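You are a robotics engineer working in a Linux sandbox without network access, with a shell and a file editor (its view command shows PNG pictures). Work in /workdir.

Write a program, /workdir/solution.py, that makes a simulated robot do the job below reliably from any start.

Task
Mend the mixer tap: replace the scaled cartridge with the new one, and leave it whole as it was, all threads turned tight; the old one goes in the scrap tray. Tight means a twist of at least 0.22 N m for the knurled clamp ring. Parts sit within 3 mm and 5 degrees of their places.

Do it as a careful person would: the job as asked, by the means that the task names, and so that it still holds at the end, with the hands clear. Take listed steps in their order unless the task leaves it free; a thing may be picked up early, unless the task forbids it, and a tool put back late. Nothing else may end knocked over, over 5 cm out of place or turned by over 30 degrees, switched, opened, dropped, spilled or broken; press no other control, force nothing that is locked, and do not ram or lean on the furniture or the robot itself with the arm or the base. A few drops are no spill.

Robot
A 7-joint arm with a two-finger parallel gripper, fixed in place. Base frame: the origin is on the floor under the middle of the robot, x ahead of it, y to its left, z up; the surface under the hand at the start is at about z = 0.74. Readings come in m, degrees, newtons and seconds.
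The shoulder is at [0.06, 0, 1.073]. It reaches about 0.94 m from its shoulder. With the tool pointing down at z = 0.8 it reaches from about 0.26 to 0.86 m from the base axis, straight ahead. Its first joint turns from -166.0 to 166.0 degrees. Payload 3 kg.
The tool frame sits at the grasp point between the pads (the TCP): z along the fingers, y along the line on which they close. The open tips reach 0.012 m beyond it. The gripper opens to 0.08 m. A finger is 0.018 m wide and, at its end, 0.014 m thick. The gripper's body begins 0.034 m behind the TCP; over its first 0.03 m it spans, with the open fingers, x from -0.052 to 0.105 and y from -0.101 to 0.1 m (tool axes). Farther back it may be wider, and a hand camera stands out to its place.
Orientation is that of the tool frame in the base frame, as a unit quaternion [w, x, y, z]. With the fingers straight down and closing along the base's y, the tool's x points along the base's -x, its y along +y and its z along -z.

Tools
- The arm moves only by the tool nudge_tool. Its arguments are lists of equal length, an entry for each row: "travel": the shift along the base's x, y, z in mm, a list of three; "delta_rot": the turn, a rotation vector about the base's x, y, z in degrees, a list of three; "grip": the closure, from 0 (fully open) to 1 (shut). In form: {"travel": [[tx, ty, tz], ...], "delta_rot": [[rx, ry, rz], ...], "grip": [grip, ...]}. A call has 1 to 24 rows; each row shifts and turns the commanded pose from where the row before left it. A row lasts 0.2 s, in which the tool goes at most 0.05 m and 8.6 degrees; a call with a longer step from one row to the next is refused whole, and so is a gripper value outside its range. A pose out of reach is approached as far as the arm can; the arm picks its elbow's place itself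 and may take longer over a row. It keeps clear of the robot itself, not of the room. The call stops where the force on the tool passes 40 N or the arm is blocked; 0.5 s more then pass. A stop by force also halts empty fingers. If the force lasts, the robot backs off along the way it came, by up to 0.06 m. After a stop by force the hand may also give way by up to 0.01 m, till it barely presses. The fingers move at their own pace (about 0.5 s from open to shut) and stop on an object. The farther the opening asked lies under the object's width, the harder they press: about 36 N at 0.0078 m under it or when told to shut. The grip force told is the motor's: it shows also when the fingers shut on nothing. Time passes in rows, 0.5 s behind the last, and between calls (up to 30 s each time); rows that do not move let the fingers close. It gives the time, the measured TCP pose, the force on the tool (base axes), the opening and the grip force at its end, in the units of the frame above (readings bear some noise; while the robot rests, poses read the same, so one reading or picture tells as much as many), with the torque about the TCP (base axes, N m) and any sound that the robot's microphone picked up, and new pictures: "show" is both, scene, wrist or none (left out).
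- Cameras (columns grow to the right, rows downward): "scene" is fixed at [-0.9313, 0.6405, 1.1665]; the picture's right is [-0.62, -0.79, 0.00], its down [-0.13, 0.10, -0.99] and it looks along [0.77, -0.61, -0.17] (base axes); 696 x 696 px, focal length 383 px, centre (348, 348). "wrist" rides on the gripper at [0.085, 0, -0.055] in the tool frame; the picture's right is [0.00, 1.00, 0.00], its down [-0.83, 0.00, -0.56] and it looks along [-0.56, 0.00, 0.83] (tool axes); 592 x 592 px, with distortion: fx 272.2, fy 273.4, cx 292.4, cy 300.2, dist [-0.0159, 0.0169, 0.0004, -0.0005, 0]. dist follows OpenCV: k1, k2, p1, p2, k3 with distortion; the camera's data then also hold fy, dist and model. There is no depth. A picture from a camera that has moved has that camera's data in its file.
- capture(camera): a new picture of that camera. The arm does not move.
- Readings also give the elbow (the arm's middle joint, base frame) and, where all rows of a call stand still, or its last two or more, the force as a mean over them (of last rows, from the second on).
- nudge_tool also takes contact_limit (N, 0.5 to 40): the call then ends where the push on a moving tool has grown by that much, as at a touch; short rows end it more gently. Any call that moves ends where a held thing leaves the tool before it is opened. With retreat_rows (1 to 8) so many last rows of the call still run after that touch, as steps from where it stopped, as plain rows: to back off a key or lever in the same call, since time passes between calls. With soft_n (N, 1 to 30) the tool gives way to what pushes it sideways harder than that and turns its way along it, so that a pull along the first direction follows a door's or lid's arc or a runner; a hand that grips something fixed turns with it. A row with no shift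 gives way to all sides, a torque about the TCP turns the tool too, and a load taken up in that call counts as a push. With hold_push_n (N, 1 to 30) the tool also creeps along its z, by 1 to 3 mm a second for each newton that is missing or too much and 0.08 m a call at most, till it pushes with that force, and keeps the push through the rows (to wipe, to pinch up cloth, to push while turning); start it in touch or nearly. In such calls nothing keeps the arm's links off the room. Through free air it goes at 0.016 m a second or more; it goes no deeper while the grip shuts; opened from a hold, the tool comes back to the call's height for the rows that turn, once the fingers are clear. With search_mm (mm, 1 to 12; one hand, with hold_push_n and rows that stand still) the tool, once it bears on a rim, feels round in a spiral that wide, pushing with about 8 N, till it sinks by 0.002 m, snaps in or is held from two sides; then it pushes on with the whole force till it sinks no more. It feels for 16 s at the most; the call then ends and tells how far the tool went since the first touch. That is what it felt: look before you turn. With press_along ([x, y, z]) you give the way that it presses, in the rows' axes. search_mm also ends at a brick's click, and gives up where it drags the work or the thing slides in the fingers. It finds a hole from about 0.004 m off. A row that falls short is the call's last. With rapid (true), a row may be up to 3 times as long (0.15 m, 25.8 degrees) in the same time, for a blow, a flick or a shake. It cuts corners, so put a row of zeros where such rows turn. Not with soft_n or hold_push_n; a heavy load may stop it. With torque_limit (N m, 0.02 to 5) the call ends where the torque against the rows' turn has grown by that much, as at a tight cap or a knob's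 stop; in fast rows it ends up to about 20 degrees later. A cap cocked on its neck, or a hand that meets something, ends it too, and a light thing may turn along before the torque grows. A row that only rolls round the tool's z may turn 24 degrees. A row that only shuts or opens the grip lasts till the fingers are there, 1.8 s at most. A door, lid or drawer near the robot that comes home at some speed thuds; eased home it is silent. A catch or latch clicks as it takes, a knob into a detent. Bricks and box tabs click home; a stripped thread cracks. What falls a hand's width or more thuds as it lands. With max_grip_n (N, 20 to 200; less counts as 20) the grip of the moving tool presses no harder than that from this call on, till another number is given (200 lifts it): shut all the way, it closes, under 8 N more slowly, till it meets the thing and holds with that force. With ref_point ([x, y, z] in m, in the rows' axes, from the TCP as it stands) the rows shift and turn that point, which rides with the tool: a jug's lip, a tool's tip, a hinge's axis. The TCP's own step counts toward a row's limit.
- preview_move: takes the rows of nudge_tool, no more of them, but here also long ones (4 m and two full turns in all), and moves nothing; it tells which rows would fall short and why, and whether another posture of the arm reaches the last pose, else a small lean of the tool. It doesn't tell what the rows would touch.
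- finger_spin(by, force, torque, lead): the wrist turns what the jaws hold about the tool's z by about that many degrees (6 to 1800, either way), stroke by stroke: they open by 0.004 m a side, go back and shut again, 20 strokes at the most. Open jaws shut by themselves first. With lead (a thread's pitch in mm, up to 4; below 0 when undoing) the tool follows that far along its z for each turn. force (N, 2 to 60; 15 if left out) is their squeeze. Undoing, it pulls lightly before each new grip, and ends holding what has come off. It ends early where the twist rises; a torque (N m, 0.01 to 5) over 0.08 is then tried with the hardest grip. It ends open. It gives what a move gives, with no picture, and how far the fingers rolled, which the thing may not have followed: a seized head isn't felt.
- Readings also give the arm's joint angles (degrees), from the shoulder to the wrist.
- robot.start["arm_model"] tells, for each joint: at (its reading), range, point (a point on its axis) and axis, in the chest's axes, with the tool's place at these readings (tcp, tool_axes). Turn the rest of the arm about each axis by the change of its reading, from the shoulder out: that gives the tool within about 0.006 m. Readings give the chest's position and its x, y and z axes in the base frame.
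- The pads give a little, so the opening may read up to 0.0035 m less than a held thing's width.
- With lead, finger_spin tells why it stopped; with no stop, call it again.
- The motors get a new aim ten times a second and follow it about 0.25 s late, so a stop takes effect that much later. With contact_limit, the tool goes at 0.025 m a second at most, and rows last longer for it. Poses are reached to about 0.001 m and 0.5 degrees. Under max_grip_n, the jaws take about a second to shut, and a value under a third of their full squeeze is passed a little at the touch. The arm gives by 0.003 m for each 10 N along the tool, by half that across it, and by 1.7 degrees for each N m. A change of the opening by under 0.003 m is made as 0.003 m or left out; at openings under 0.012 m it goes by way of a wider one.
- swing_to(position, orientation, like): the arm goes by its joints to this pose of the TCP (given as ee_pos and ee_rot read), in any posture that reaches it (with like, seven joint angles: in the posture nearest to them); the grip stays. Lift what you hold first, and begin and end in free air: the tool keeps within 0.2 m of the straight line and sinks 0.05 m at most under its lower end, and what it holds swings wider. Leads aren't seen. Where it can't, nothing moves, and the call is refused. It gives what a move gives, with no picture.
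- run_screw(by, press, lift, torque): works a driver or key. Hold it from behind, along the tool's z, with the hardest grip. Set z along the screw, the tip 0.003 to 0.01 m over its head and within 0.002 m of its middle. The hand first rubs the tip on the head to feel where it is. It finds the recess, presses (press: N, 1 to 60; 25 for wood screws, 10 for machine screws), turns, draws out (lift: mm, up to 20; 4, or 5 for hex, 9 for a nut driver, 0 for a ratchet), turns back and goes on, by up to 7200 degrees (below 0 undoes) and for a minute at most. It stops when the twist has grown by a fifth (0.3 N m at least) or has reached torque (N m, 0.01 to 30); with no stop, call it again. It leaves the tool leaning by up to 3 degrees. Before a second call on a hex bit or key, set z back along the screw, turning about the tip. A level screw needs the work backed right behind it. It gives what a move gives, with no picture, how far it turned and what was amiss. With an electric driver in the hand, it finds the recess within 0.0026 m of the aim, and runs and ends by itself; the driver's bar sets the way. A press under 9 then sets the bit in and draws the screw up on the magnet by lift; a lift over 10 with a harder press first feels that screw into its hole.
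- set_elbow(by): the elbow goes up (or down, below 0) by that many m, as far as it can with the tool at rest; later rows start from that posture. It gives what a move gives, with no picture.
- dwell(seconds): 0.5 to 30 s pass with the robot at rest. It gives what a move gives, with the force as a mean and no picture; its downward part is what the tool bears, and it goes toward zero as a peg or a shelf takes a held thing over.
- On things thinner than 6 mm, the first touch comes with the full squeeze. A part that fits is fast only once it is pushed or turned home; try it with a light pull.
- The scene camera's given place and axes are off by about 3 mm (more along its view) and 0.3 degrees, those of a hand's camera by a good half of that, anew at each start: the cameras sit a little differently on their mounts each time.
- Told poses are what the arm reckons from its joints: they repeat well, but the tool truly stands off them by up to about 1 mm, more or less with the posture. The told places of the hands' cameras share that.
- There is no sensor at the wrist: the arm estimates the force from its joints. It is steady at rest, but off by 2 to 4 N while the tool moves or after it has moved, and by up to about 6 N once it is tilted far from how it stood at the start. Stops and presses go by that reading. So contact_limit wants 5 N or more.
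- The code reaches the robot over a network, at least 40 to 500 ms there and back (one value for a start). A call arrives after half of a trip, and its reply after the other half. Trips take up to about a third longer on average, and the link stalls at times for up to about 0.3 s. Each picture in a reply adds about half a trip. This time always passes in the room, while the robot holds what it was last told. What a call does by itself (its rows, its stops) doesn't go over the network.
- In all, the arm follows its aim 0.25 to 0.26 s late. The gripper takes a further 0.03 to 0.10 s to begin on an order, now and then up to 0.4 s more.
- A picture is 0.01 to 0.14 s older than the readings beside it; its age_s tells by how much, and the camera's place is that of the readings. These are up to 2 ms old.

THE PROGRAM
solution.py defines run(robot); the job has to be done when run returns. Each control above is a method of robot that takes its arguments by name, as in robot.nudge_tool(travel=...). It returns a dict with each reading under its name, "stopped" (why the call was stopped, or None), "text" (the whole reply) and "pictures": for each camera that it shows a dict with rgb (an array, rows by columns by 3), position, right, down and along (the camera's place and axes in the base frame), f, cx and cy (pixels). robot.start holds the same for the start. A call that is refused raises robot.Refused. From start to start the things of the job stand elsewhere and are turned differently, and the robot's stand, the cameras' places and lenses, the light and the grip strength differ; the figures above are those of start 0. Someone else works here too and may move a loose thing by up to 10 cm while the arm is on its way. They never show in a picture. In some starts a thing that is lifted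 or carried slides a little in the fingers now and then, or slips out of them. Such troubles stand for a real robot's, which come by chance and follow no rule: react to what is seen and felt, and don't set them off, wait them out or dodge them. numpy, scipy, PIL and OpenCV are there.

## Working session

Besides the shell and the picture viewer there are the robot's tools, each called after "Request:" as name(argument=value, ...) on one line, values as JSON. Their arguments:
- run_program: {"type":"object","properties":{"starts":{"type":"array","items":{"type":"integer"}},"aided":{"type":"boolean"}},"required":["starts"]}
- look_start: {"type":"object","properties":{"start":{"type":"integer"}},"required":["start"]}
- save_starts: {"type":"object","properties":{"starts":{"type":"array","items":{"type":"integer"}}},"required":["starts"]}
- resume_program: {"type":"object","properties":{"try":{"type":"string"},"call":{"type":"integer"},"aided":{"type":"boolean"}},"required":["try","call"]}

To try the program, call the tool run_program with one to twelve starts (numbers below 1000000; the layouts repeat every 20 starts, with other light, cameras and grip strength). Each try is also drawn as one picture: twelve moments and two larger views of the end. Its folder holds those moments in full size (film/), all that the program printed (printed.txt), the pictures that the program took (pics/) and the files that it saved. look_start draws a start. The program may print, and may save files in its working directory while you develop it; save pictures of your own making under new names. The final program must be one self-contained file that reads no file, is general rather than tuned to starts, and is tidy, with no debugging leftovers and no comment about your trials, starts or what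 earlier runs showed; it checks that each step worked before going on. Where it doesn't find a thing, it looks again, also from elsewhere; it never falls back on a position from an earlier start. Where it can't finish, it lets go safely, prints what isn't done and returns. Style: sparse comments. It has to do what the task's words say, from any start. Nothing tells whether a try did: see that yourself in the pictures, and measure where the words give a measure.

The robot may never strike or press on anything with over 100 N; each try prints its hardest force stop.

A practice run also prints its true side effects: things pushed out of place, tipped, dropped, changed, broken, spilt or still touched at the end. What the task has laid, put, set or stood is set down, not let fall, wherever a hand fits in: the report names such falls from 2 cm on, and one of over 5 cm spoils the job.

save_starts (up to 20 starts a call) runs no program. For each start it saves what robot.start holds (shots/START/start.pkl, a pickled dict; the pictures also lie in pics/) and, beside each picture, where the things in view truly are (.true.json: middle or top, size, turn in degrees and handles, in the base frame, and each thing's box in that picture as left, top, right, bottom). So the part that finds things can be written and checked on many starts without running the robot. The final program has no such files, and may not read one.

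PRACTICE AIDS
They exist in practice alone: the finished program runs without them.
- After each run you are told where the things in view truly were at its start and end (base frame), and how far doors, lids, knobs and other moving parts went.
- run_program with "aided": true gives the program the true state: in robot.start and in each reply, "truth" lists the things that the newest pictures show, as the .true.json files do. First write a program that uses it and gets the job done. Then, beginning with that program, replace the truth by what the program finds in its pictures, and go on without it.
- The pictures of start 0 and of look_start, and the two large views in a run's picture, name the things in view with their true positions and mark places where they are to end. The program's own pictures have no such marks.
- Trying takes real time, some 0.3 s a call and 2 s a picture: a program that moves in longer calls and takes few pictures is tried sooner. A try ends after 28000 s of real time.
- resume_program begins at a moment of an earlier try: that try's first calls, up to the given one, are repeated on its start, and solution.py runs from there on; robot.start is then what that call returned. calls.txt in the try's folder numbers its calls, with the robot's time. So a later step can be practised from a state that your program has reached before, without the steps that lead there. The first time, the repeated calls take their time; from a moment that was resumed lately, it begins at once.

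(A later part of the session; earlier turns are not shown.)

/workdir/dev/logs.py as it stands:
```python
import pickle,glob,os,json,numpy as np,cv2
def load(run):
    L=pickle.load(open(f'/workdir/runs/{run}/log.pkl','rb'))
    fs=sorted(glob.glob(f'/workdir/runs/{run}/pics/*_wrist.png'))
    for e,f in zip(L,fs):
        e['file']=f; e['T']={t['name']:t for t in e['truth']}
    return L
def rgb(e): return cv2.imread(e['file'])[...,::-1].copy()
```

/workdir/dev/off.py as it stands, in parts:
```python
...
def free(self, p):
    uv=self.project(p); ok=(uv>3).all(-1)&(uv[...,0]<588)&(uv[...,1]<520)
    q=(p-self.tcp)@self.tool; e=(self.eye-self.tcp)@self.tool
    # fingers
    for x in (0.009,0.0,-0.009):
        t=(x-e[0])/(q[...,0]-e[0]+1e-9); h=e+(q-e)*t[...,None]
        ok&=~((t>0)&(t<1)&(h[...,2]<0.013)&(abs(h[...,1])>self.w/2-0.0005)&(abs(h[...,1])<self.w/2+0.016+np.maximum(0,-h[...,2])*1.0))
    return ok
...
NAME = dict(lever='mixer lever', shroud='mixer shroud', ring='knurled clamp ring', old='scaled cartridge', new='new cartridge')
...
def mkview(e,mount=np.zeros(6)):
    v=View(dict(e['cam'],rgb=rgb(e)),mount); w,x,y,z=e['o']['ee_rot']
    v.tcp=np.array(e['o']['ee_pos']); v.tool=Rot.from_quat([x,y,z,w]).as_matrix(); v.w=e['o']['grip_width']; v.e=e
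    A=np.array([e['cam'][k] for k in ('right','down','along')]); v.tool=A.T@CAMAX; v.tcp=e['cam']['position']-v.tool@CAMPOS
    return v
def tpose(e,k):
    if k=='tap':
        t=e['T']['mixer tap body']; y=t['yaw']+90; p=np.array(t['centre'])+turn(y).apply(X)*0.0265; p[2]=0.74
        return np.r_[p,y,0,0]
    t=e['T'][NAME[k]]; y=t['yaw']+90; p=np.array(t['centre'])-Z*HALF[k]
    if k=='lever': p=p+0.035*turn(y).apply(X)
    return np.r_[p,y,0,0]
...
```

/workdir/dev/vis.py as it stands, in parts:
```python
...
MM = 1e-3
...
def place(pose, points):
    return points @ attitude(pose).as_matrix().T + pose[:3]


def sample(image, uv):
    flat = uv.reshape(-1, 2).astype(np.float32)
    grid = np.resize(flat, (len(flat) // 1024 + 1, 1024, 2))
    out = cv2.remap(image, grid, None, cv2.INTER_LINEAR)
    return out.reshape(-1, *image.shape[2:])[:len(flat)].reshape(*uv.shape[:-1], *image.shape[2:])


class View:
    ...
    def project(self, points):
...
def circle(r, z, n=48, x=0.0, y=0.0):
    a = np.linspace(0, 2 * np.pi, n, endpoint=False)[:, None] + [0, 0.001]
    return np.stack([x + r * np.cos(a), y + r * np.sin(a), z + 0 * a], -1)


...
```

View /tmp/a.png

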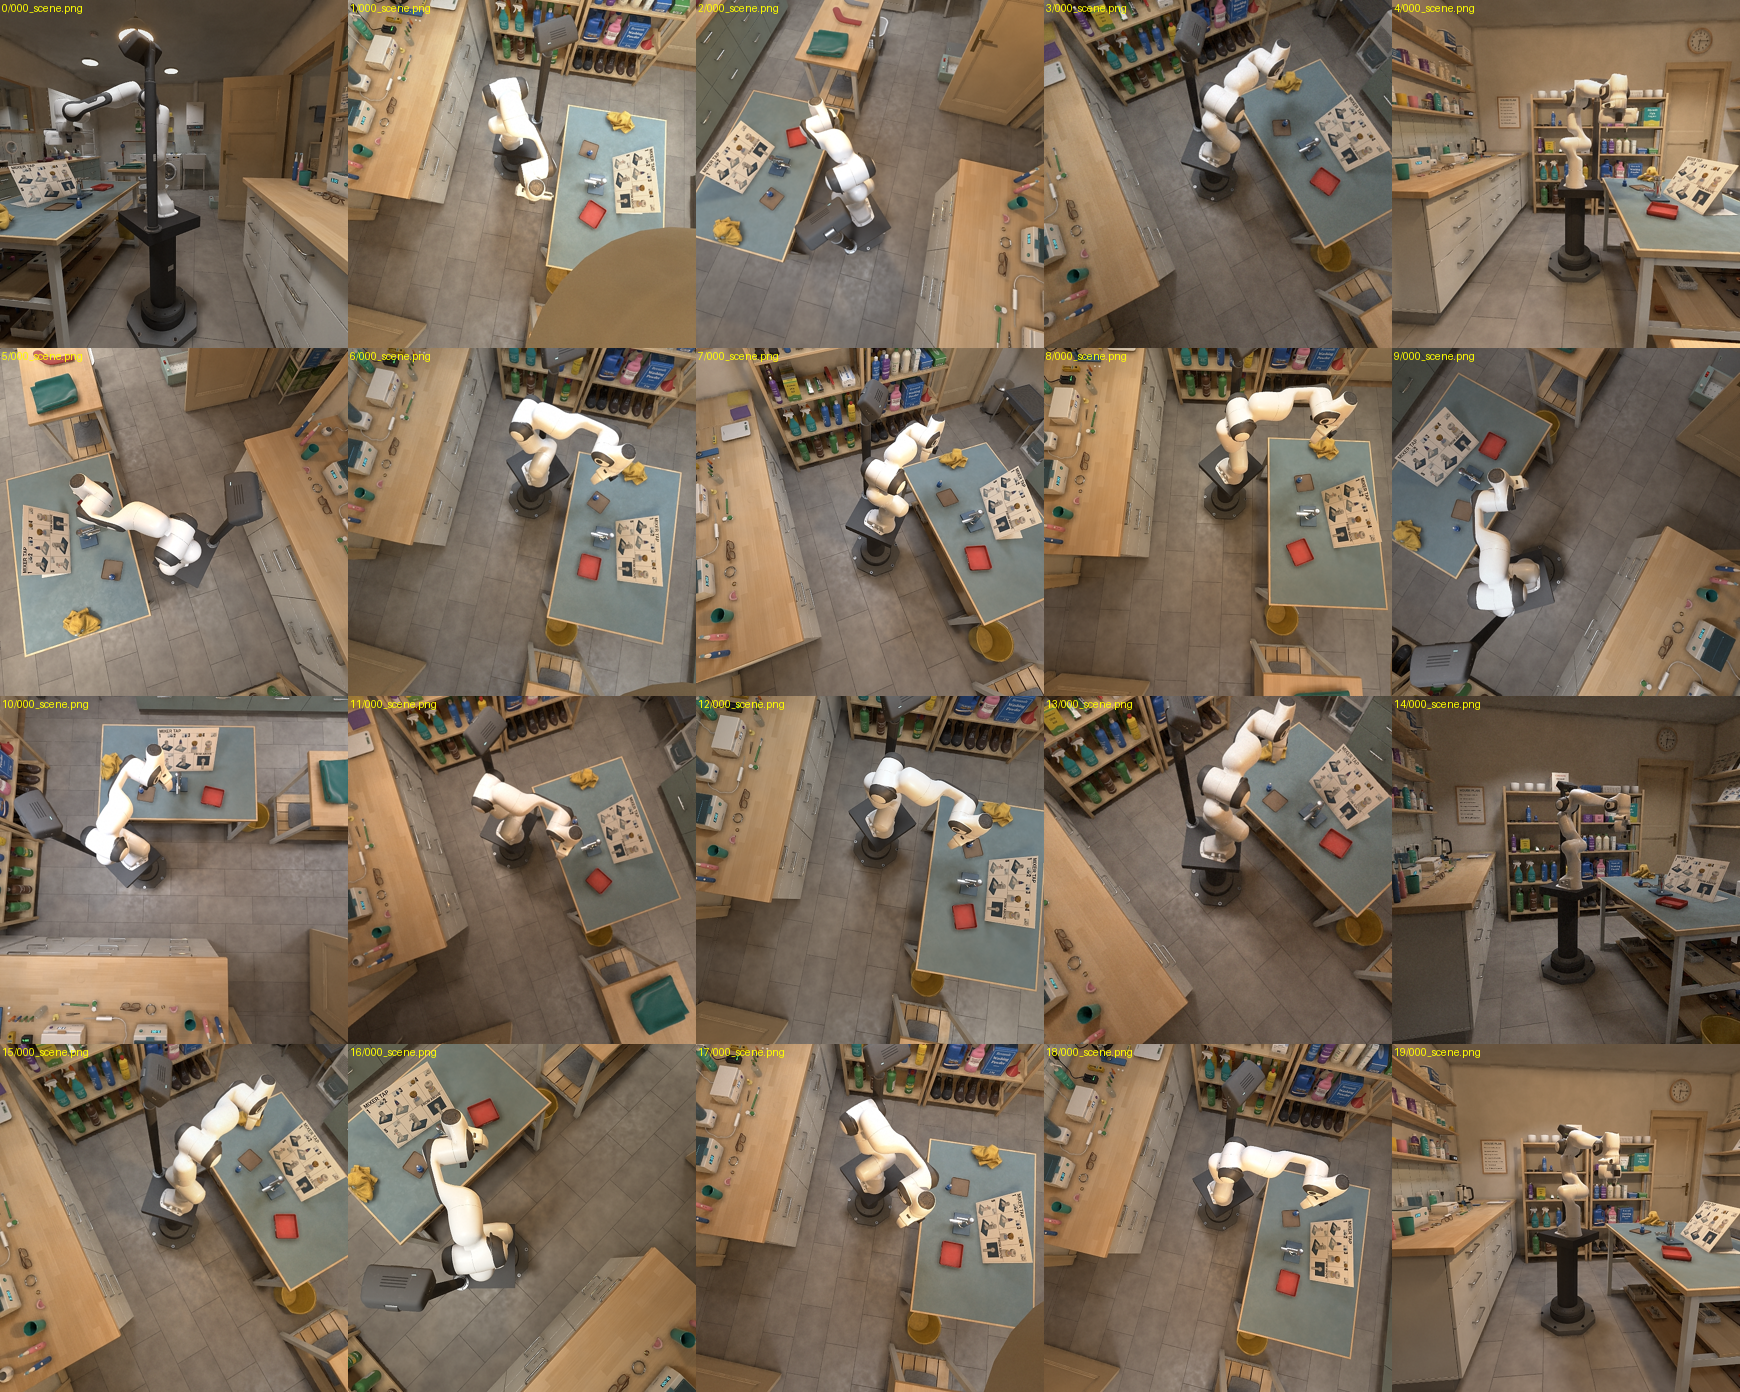

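```bash
cd /workdir/dev; cat > d7.py <<'E'
from off import *
import collections
MOUNT=pickle.load(open('mount2.pkl','rb')); MOUNT['016_start1']=np.zeros(6)
S=collections.defaultdict(list)
for run in MOUNT:
    L=load(run); m=MOUNT[run]
    for e in L:
        if e['o']['grip_width']<0.06 or e['o']['ee_pos'][2]<0.79: continue
        v=mkview(e,m)
        def pat(name,p,r,z,y=0):
            P=place(p,circle(r,z,16,y=y)[:,0]*MM)
            if v.free(P).all(): S[name].append(np.median(sample(v.colour,v.project(P)),0))
        for k in ('ring','shroud','lever','new','old'):
            if NAME[k] not in e['T']: continue
            p=tpose(e,k)
            if p[2]>0.76 or np.linalg.norm(p[:2]-v.eye[:2])>1.0*(v.eye[2]-p[2]): continue
            pat(k+' around',p,45,0)
            if k=='ring': pat('ring top',p,16.5,19); pat('ring hole',p,6,19)
            if k=='shroud': pat('shroud top',p,14,18); pat('shroud hole',p,4,19)
            if k=='lever': pat('lever top',p,14,24); pat('dot+',p,.5,24.4,4); pat('dot-',p,.5,24.4,-4)
            if k in('new','old'): pat(k+' neck',p,9,50); pat(k+' stem',p,1,68); pat(k+' shoulder',p,14.5,29.5)
        for t in e['truth']:
            if t['name']=='scrap tray' and 'top' in t: pat('scrap',np.r_[t['top'],0,0,0],45,0)
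            if t['name']=='spare parts tray': pat('spare',np.r_[t['centre'],0,0,0],45,0)
        if 'mixer tap body' in e['T']: pat('plate',tpose(e,'tap'),48,15); pat('plate around',tpose(e,'tap'),110,0)
for k in sorted(S):
    a=np.array(S[k]); print('%-16s'%k,len(a),'grey',np.percentile(a[:,0],[0,50,100]),'r-g',np.percentile(a[:,1],[0,50,100]),'b-g',np.percentile(a[:,2],[0,50,100]),'b-r',np.percentile(a[:,2]-a[:,1],[0,50,100]))
E
python3 d7.py
```

```text
dot+             37 grey [4.32 4.7  5.34] r-g [0.23 0.63 0.79] b-g [-0.36 -0.22 -0.01] b-r [-1.06 -0.77 -0.43]
dot-             37 grey [4.58 4.85 5.29] r-g [-0.25 -0.06  0.15] b-g [-0.04  0.19  0.33] b-r [-0.18  0.28  0.56]
lever around     33 grey [4.34 4.68 4.97] r-g [-0.08 -0.02  0.05] b-g [-0.12 -0.07  0.01] b-r [-0.17 -0.04  0.08]
lever top        37 grey [4.32 4.88 5.27] r-g [0.01 0.12 0.23] b-g [-0.31 -0.14  0.01] b-r [-0.53 -0.26  0.01]
new around       24 grey [4.3  4.73 4.93] r-g [-0.14  0.16  0.24] b-g [-0.22 -0.16  0.07] b-r [-0.45 -0.31  0.22]
new neck         24 grey [4.2  4.72 5.02] r-g [-0.49 -0.26 -0.09] b-g [0.23 0.35 0.5 ] b-r [0.31 0.61 0.99]
new shoulder     26 grey [3.95 4.62 4.94] r-g [-0.54 -0.27 -0.14] b-g [0.22 0.36 0.51] b-r [0.37 0.61 1.05]
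new stem         24 grey [4.81 5.43 5.56] r-g [-0.03  0.03  0.13] b-g [-0.18 -0.02  0.03] b-r [-0.31 -0.05  0.06]
old around       15 grey [4.28 4.41 4.6 ] r-g [0.76 0.82 0.87] b-g [-0.23 -0.15 -0.12] b-r [-1.1  -0.96 -0.88]
old neck         15 grey [4.47 4.71 4.92] r-g [0.14 0.18 0.28] b-g [-0.33 -0.24 -0.17] b-r [-0.6  -0.42 -0.31]
old shoulder     15 grey [4.44 4.63 4.78] r-g [0.15 0.18 0.27] b-g [-0.31 -0.21 -0.16] b-r [-0.58 -0.39 -0.31]
old stem         11 grey [4.77 4.91 5.06] r-g [0.17 0.22 0.29] b-g [-0.34 -0.29 -0.22] b-r [-0.63 -0.51 -0.39]
plate            118 grey [4.19 4.56 4.99] r-g [-0.19 -0.1   0.01] b-g [-0.02  0.09  0.16] b-r [-0.01  0.2   0.34]
plate around     106 grey [4.48 4.79 5.1 ] r-g [-0.1  -0.06  0.03] b-g [-0.11 -0.03  0.03] b-r [-0.14  0.03  0.13]
ring around      21 grey [4.3  4.78 5.  ] r-g [-0.11 -0.09 -0.01] b-g [-0.05 -0.    0.05] b-r [-0.04  0.09  0.15]
ring hole        22 grey [2.97 3.83 4.51] r-g [-0.06  0.14  0.27] b-g [-0.8  -0.57  0.  ] b-r [-1.04 -0.71  0.05]
ring top         22 grey [4.57 4.92 5.24] r-g [0.08 0.21 0.27] b-g [-0.7  -0.66 -0.37] b-r [-0.97 -0.86 -0.45]
scrap            43 grey [4.36 4.55 4.82] r-g [0.77 0.83 0.88] b-g [-0.21 -0.17 -0.11] b-r [-1.08 -1.   -0.88]
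shroud around    32 grey [4.37 4.76 4.96] r-g [-0.11 -0.07  0.03] b-g [-0.11 -0.02  0.04] b-r [-0.14  0.05  0.15]
shroud hole      32 grey [3.14 4.07 4.76] r-g [-0.07  0.02  0.21] b-g [-0.24 -0.04  0.05] b-r [-0.45 -0.08  0.11]
shroud top       32 grey [4.4  4.86 5.21] r-g [-0.05  0.07  0.18] b-g [-0.19 -0.08  0.02] b-r [-0.37 -0.16  0.07]
spare            46 grey [4.34 4.73 4.95] r-g [0.14 0.16 0.27] b-g [-0.25 -0.16 -0.12] b-r [-0.52 -0.32 -0.26]
```

```bash
cd /workdir; for r in 017_start3 017_start5 017_start9 017_start12; do echo $r; grep -E "undo|free|tight|  ! |stroke" runs/$r/printed.txt | cut -c1-220; done; tail -c 1500 runs/017_start5/calls.txt
```

```text
017_start3
  ! 30.2 None pop
  ! 49.1 None pop
   undo [-0.14, 0.0, -0.01, -0.07, -0.01, -0.04]
   stroke 280.0 ring (array([0.652 , 0.249 , 0.8425]), -35.0, 0) rose 0.0 -2.1 [4.4, 1.6, -10.3] 0.0415
   stroke 560.0 ring (array([0.652 , 0.249 , 0.8435]), 246.0, 0) rose 0.0 -1.2 [3.4, 2.6, -11.5] 0.0406
   stroke 840.0 ring (array([0.652 , 0.249 , 0.8445]), 166.0, 0) rose 0.0 0.7 [3.8, 0.9, -9.2] 0.0409
   stroke 1120.0 ring (array([0.652 , 0.249 , 0.8455]), 86.0, 0) rose 5.5 -2.6 [0.3, 0.6, -2.5] 0.0415
   stroke 134 ring (array([0.652 , 0.249 , 0.8445]), 167.0, 0) [0.6521 0.2486 0.8667] [-0.9, 0.4, 3.1] 0.14
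   stroke 415 ring (array([0.652 , 0.249 , 0.8435]), 247.0, 0) [0.6522 0.2505 0.8627] [-3.2, -1.3, 0.3] -0.05
   stroke 696 ring (array([0.652 , 0.249 , 0.8425]), -31.0, 0) [0.6524 0.2495 0.8611] [-4.4, -0.7, 2.2] -0.04
   stroke 976 ring (array([0.653 , 0.249 , 0.8415]), 50.0, 0) [0.6525 0.2497 0.8602] [-6.5, -1.7, 5.9] -0.08
  ! 250.7 stopped in row 2: the torque grew by the amount asked; the commanded pose is now the measured one None
   stroke 976 ring (array([0.653 , 0.249 , 0.8415]), 49.0, 0) [0.6531 0.249  0.8583] [-1.2, -0.1, 0.6] 0.2
   free [0.05, -0.02, -0.04, -0.02, 0.0, -0.05, 0.02, 0.04] -0.0025
   tight [-0.02, 0.08, 0.09, 0.0, 0.04, 0.02, 0.09, 0.04, -0.04, -0.07] 0.023
017_start5
  ! 28.4 None pop
  ! 45.3 None pop
   undo [-0.01, 0.06, 0.08, 0.09, 0.09, 0.11]
   stroke 280.0 ring (array([ 0.213 , -0.617 ,  0.8425]), 234.0, 0) rose 0.0 -2.7 [0.5, -6.8, -13.4] 0.0412
   stroke 560.0 ring (array([ 0.213 , -0.617 ,  0.8435]), 155.0, 0) rose 0.0 -0.5 [1.5, -4.8, -11.6] 0.0415
   stroke 840.0 ring (array([ 0.213 , -0.617 ,  0.8445]), 76.0, 0) rose 0.0 -2.2 [-2.0, -6.6, -12.6] 0.0403
   stroke 1120.0 ring (array([ 0.214 , -0.616 ,  0.8455]), -5.0, 0) rose 4.4 -3.4 [1.7, -1.1, -3.9] 0.0413
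   stroke 129 ring (array([ 0.214 , -0.617 ,  0.8445]), 73.0, 0) [ 0.2129 -0.6166  0.8658] [-0.7, 0.0, 4.2] 0.0
   stroke 410 ring (array([ 0.214 , -0.617 ,  0.8435]), 155.0, 0) [ 0.2126 -0.6167  0.8632] [-1.2, -1.2, 0.5] -0.01
   stroke 690 ring (array([ 0.213 , -0.617 ,  0.8425]), 235.0, 0) [ 0.2133 -0.6166  0.8609] [0.0, -0.7, 3.1] 0.1
   stroke 970 ring (array([ 0.214 , -0.617 ,  0.8415]), -46.0, 0) [ 0.2123 -0.6167  0.8599] [-0.7, -2.6, -2.3] 0.08
  ! 242.3 stopped in row 2: the torque grew by the amount asked; the commanded pose is now the measured one None
   stroke 974 ring (array([ 0.214 , -0.617 ,  0.8415]), -46.0, 0) [ 0.2135 -0.6153  0.8587] [0.1, -0.9, -0.3] 0.38
   free [-0.06, 0.01, -0.02, -0.03, -0.07, 0.1, 0.08, 0.06] 0.00875
   tight [0.02, -0.13, -0.16, -0.13, -0.18, -0.18, -0.11, 0.04, 0.0, 0.19] -0.06400000000000002
  ! 287.8 stopped in row 4: it sank and bears again, or is held from two sides; the commanded pose is now the measured one None
  ! 291.6 None snap
  ! 320.2 None snap
017_start9
  ! 38.9 None pop
  ! 64.8 None pop
   undo [-0.12, -0.14, 0.16, -0.05, -0.04, -0.05]
   stroke 280.0 ring (array([0.758 , 0.214 , 0.8425]), -39.0, 0) rose 0.0 -1.9 [6.6, -1.4, -11.0] 0.0403
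   stroke 560.0 ring (array([0.758 , 0.214 , 0.8435]), 242.0, 0) rose 0.0 -5.7 [7.8, 0.1, -13.6] 0.0414
   stroke 840.0 ring (array([0.758 , 0.214 , 0.8445]), 163.0, 0) rose 0.0 -1.7 [7.4, 0.8, -10.4] 0.0413
   stroke 1120.0 ring (array([0.758 , 0.214 , 0.8465]), 81.0, 0) rose 5.1 -1.4 [-2.1, 0.1, -1.7] 0.0403
   stroke 125 ring (array([0.758 , 0.214 , 0.8445]), 161.0, 0) [0.7582 0.2146 0.8651] [5.4, 4.9, 2.5] 0.12
   stroke 405 ring (array([0.758 , 0.214 , 0.8435]), 243.0, 0) [0.7588 0.2107 0.8617] [6.3, 5.2, 0.1] -0.03
   stroke 685 ring (array([0.759 , 0.214 , 0.8425]), -38.0, 0) [0.7591 0.2112 0.8611] [6.9, 5.0, 1.5] 0.02
  ! 302.6 stopped in row 2: the torque grew by the amount asked; the commanded pose is now the measured one None
   stroke 694 ring (array([0.76  , 0.214 , 0.8425]), -40.0, 0) [0.7551 0.2121 0.858 ] [-2.4, -0.1, -0.4] -0.04
   stroke 975 ring (array([0.76  , 0.214 , 0.8415]), 40.0, 0) [0.7603 0.2128 0.8625] [-0.6, 2.2, 1.9] 0.11
  ! 325.3 stopped in row 12: the torque grew by the amount asked; the commanded pose is now the measured one None
   stroke 1119 ring (array([0.76  , 0.214 , 0.8405]), 264.0, 0) [0.7591 0.2117 0.8609] [-0.3, 1.7, -0.1] -0.56
   free [-0.18, -0.13, -0.08, -0.03, 0.07, 0.09, -0.08, -0.08] -0.0525
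   tight [0.87, 0.8, 0.6, 0.51, 0.23, 0.12, -0.28, 0.66, 0.67, 0.34] 0.45199999999999996
  ! 386.7 stopped in row 4: it sank and bears again, or is held from two sides; the commanded pose is now the measured one None
  ! 430.4 None snap
017_start12
  ! 38.6 None pop
  ! 64.3 None pop
   undo [-0.14, 0.04, -0.17, -0.05, -0.08, -0.03]
   stroke 280.0 ring (array([0.723 , 0.249 , 0.8425]), -43.0, 0) rose 0.0 0.6 [-0.4, -4.2, -8.5] 0.0402
   stroke 560.0 ring (array([0.723 , 0.249 , 0.8435]), 238.0, 0) rose 0.1 -1.0 [5.5, -2.1, -9.5] 0.0414
   stroke 840.0 ring (array([0.723 , 0.249 , 0.8445]), 158.0, 0) rose 0.0 -1.2 [6.7, -0.1, -9.9] 0.0412
   stroke 1120.0 ring (array([0.722 , 0.249 , 0.8455]), 78.0, 0) rose 4.5 -1.1 [1.7, -1.5, -0.9] 0.0402
   stroke 129 ring (array([0.723 , 0.249 , 0.8445]), 157.0, 0) [0.7226 0.2485 0.8662] [-3.5, -2.2, 3.9] -0.01
   stroke 409 ring (array([0.723 , 0.249 , 0.8435]), 245.0, 0) [0.7226 0.2484 0.8634] [-8.3, -6.1, 4.0] -0.06
   stroke 689 ring (array([0.723 , 0.249 , 0.8425]), -34.0, 0) [0.7223 0.2512 0.8614] [0.8, -1.8, -0.5] 0.12
  ! 310.2 stopped in row 7: the torque grew by the amount asked; the commanded pose is now the measured one None
   stroke 780 ring (array([0.723 , 0.249 , 0.8425]), 235.0, 0) [0.7234 0.2479 0.8603] [1.4, 0.9, 1.7] 0.1
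   free [-0.1, 0.07, 0.08, 0.07, -0.01, 0.0, 0.03, -0.01] 0.016250000000000004
   tight [-0.08, 0.02, -0.27, -0.03, -0.12, -0.1, 0.05, 0.0, 0.04, 0.01] -0.048
  ! 376.2 stopped in row 4: it sank and bears again, or is held from two sides; the commanded pose is now the measured one None
  ! 380.2 None snap
  ! 419.7 None snap
nudge_tool
215 257.3 s nudge_tool
216 258.1 s nudge_tool
217 258.8 s nudge_tool
218 259.6 s nudge_tool
219 260.3 s nudge_tool
220 261.1 s nudge_tool
221 261.8 s nudge_tool
222 262.6 s nudge_tool
223 263.9 s nudge_tool
224 264.7 s nudge_tool
225 264.7 s capture
226 265.7 s nudge_tool
227 267.1 s nudge_tool
228 267.1 s capture
229 268.5 s nudge_tool
230 268.6 s capture
231 270.0 s nudge_tool
232 270.0 s capture
233 271.4 s nudge_tool
234 272.9 s nudge_tool
235 272.9 s capture
236 274.5 s nudge_tool
237 274.6 s capture
238 276.4 s nudge_tool
239 276.4 s capture
240 276.5 s capture
241 277.7 s nudge_tool
242 277.8 s capture
243 278.6 s nudge_tool
244 278.6 s capture
245 284.0 s nudge_tool
246 284.1 s capture
247 287.8 s nudge_tool
248 291.6 s nudge_tool
249 294.1 s nudge_tool
250 294.3 s capture
251 295.3 s nudge_tool
252 296.1 s nudge_tool
253 296.1 s capture
254 297.1 s nudge_tool
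255 298.5 s nudge_tool
256 298.5 s capture
257 300.9 s nudge_tool
258 301.0 s capture
259 302.4 s nudge_tool
260 302.4 s capture
261 303.8 s nudge_tool
262 305.3 s nudge_tool
263 305.3 s capture
264 306.9 s nudge_tool
265 307.0 s capture
266 309.2 s nudge_tool
267 309.2 s capture
268 309.3 s capture
269 310.1 s nudge_tool
270 310.2 s capture
271 311.0 s nudge_tool
272 311.0 s capture
273 316.4 s nudge_tool
274 320.2 s nudge_tool
275 322.7 s nudge_tool
276 322.8 s capture
277 323.8 s nudge_tool
278 324.9 s nudge_tool
279 324.9 s capture
280 325.7 s nudge_tool
281 326.7 s nudge_tool
282 326.7 s capture
```

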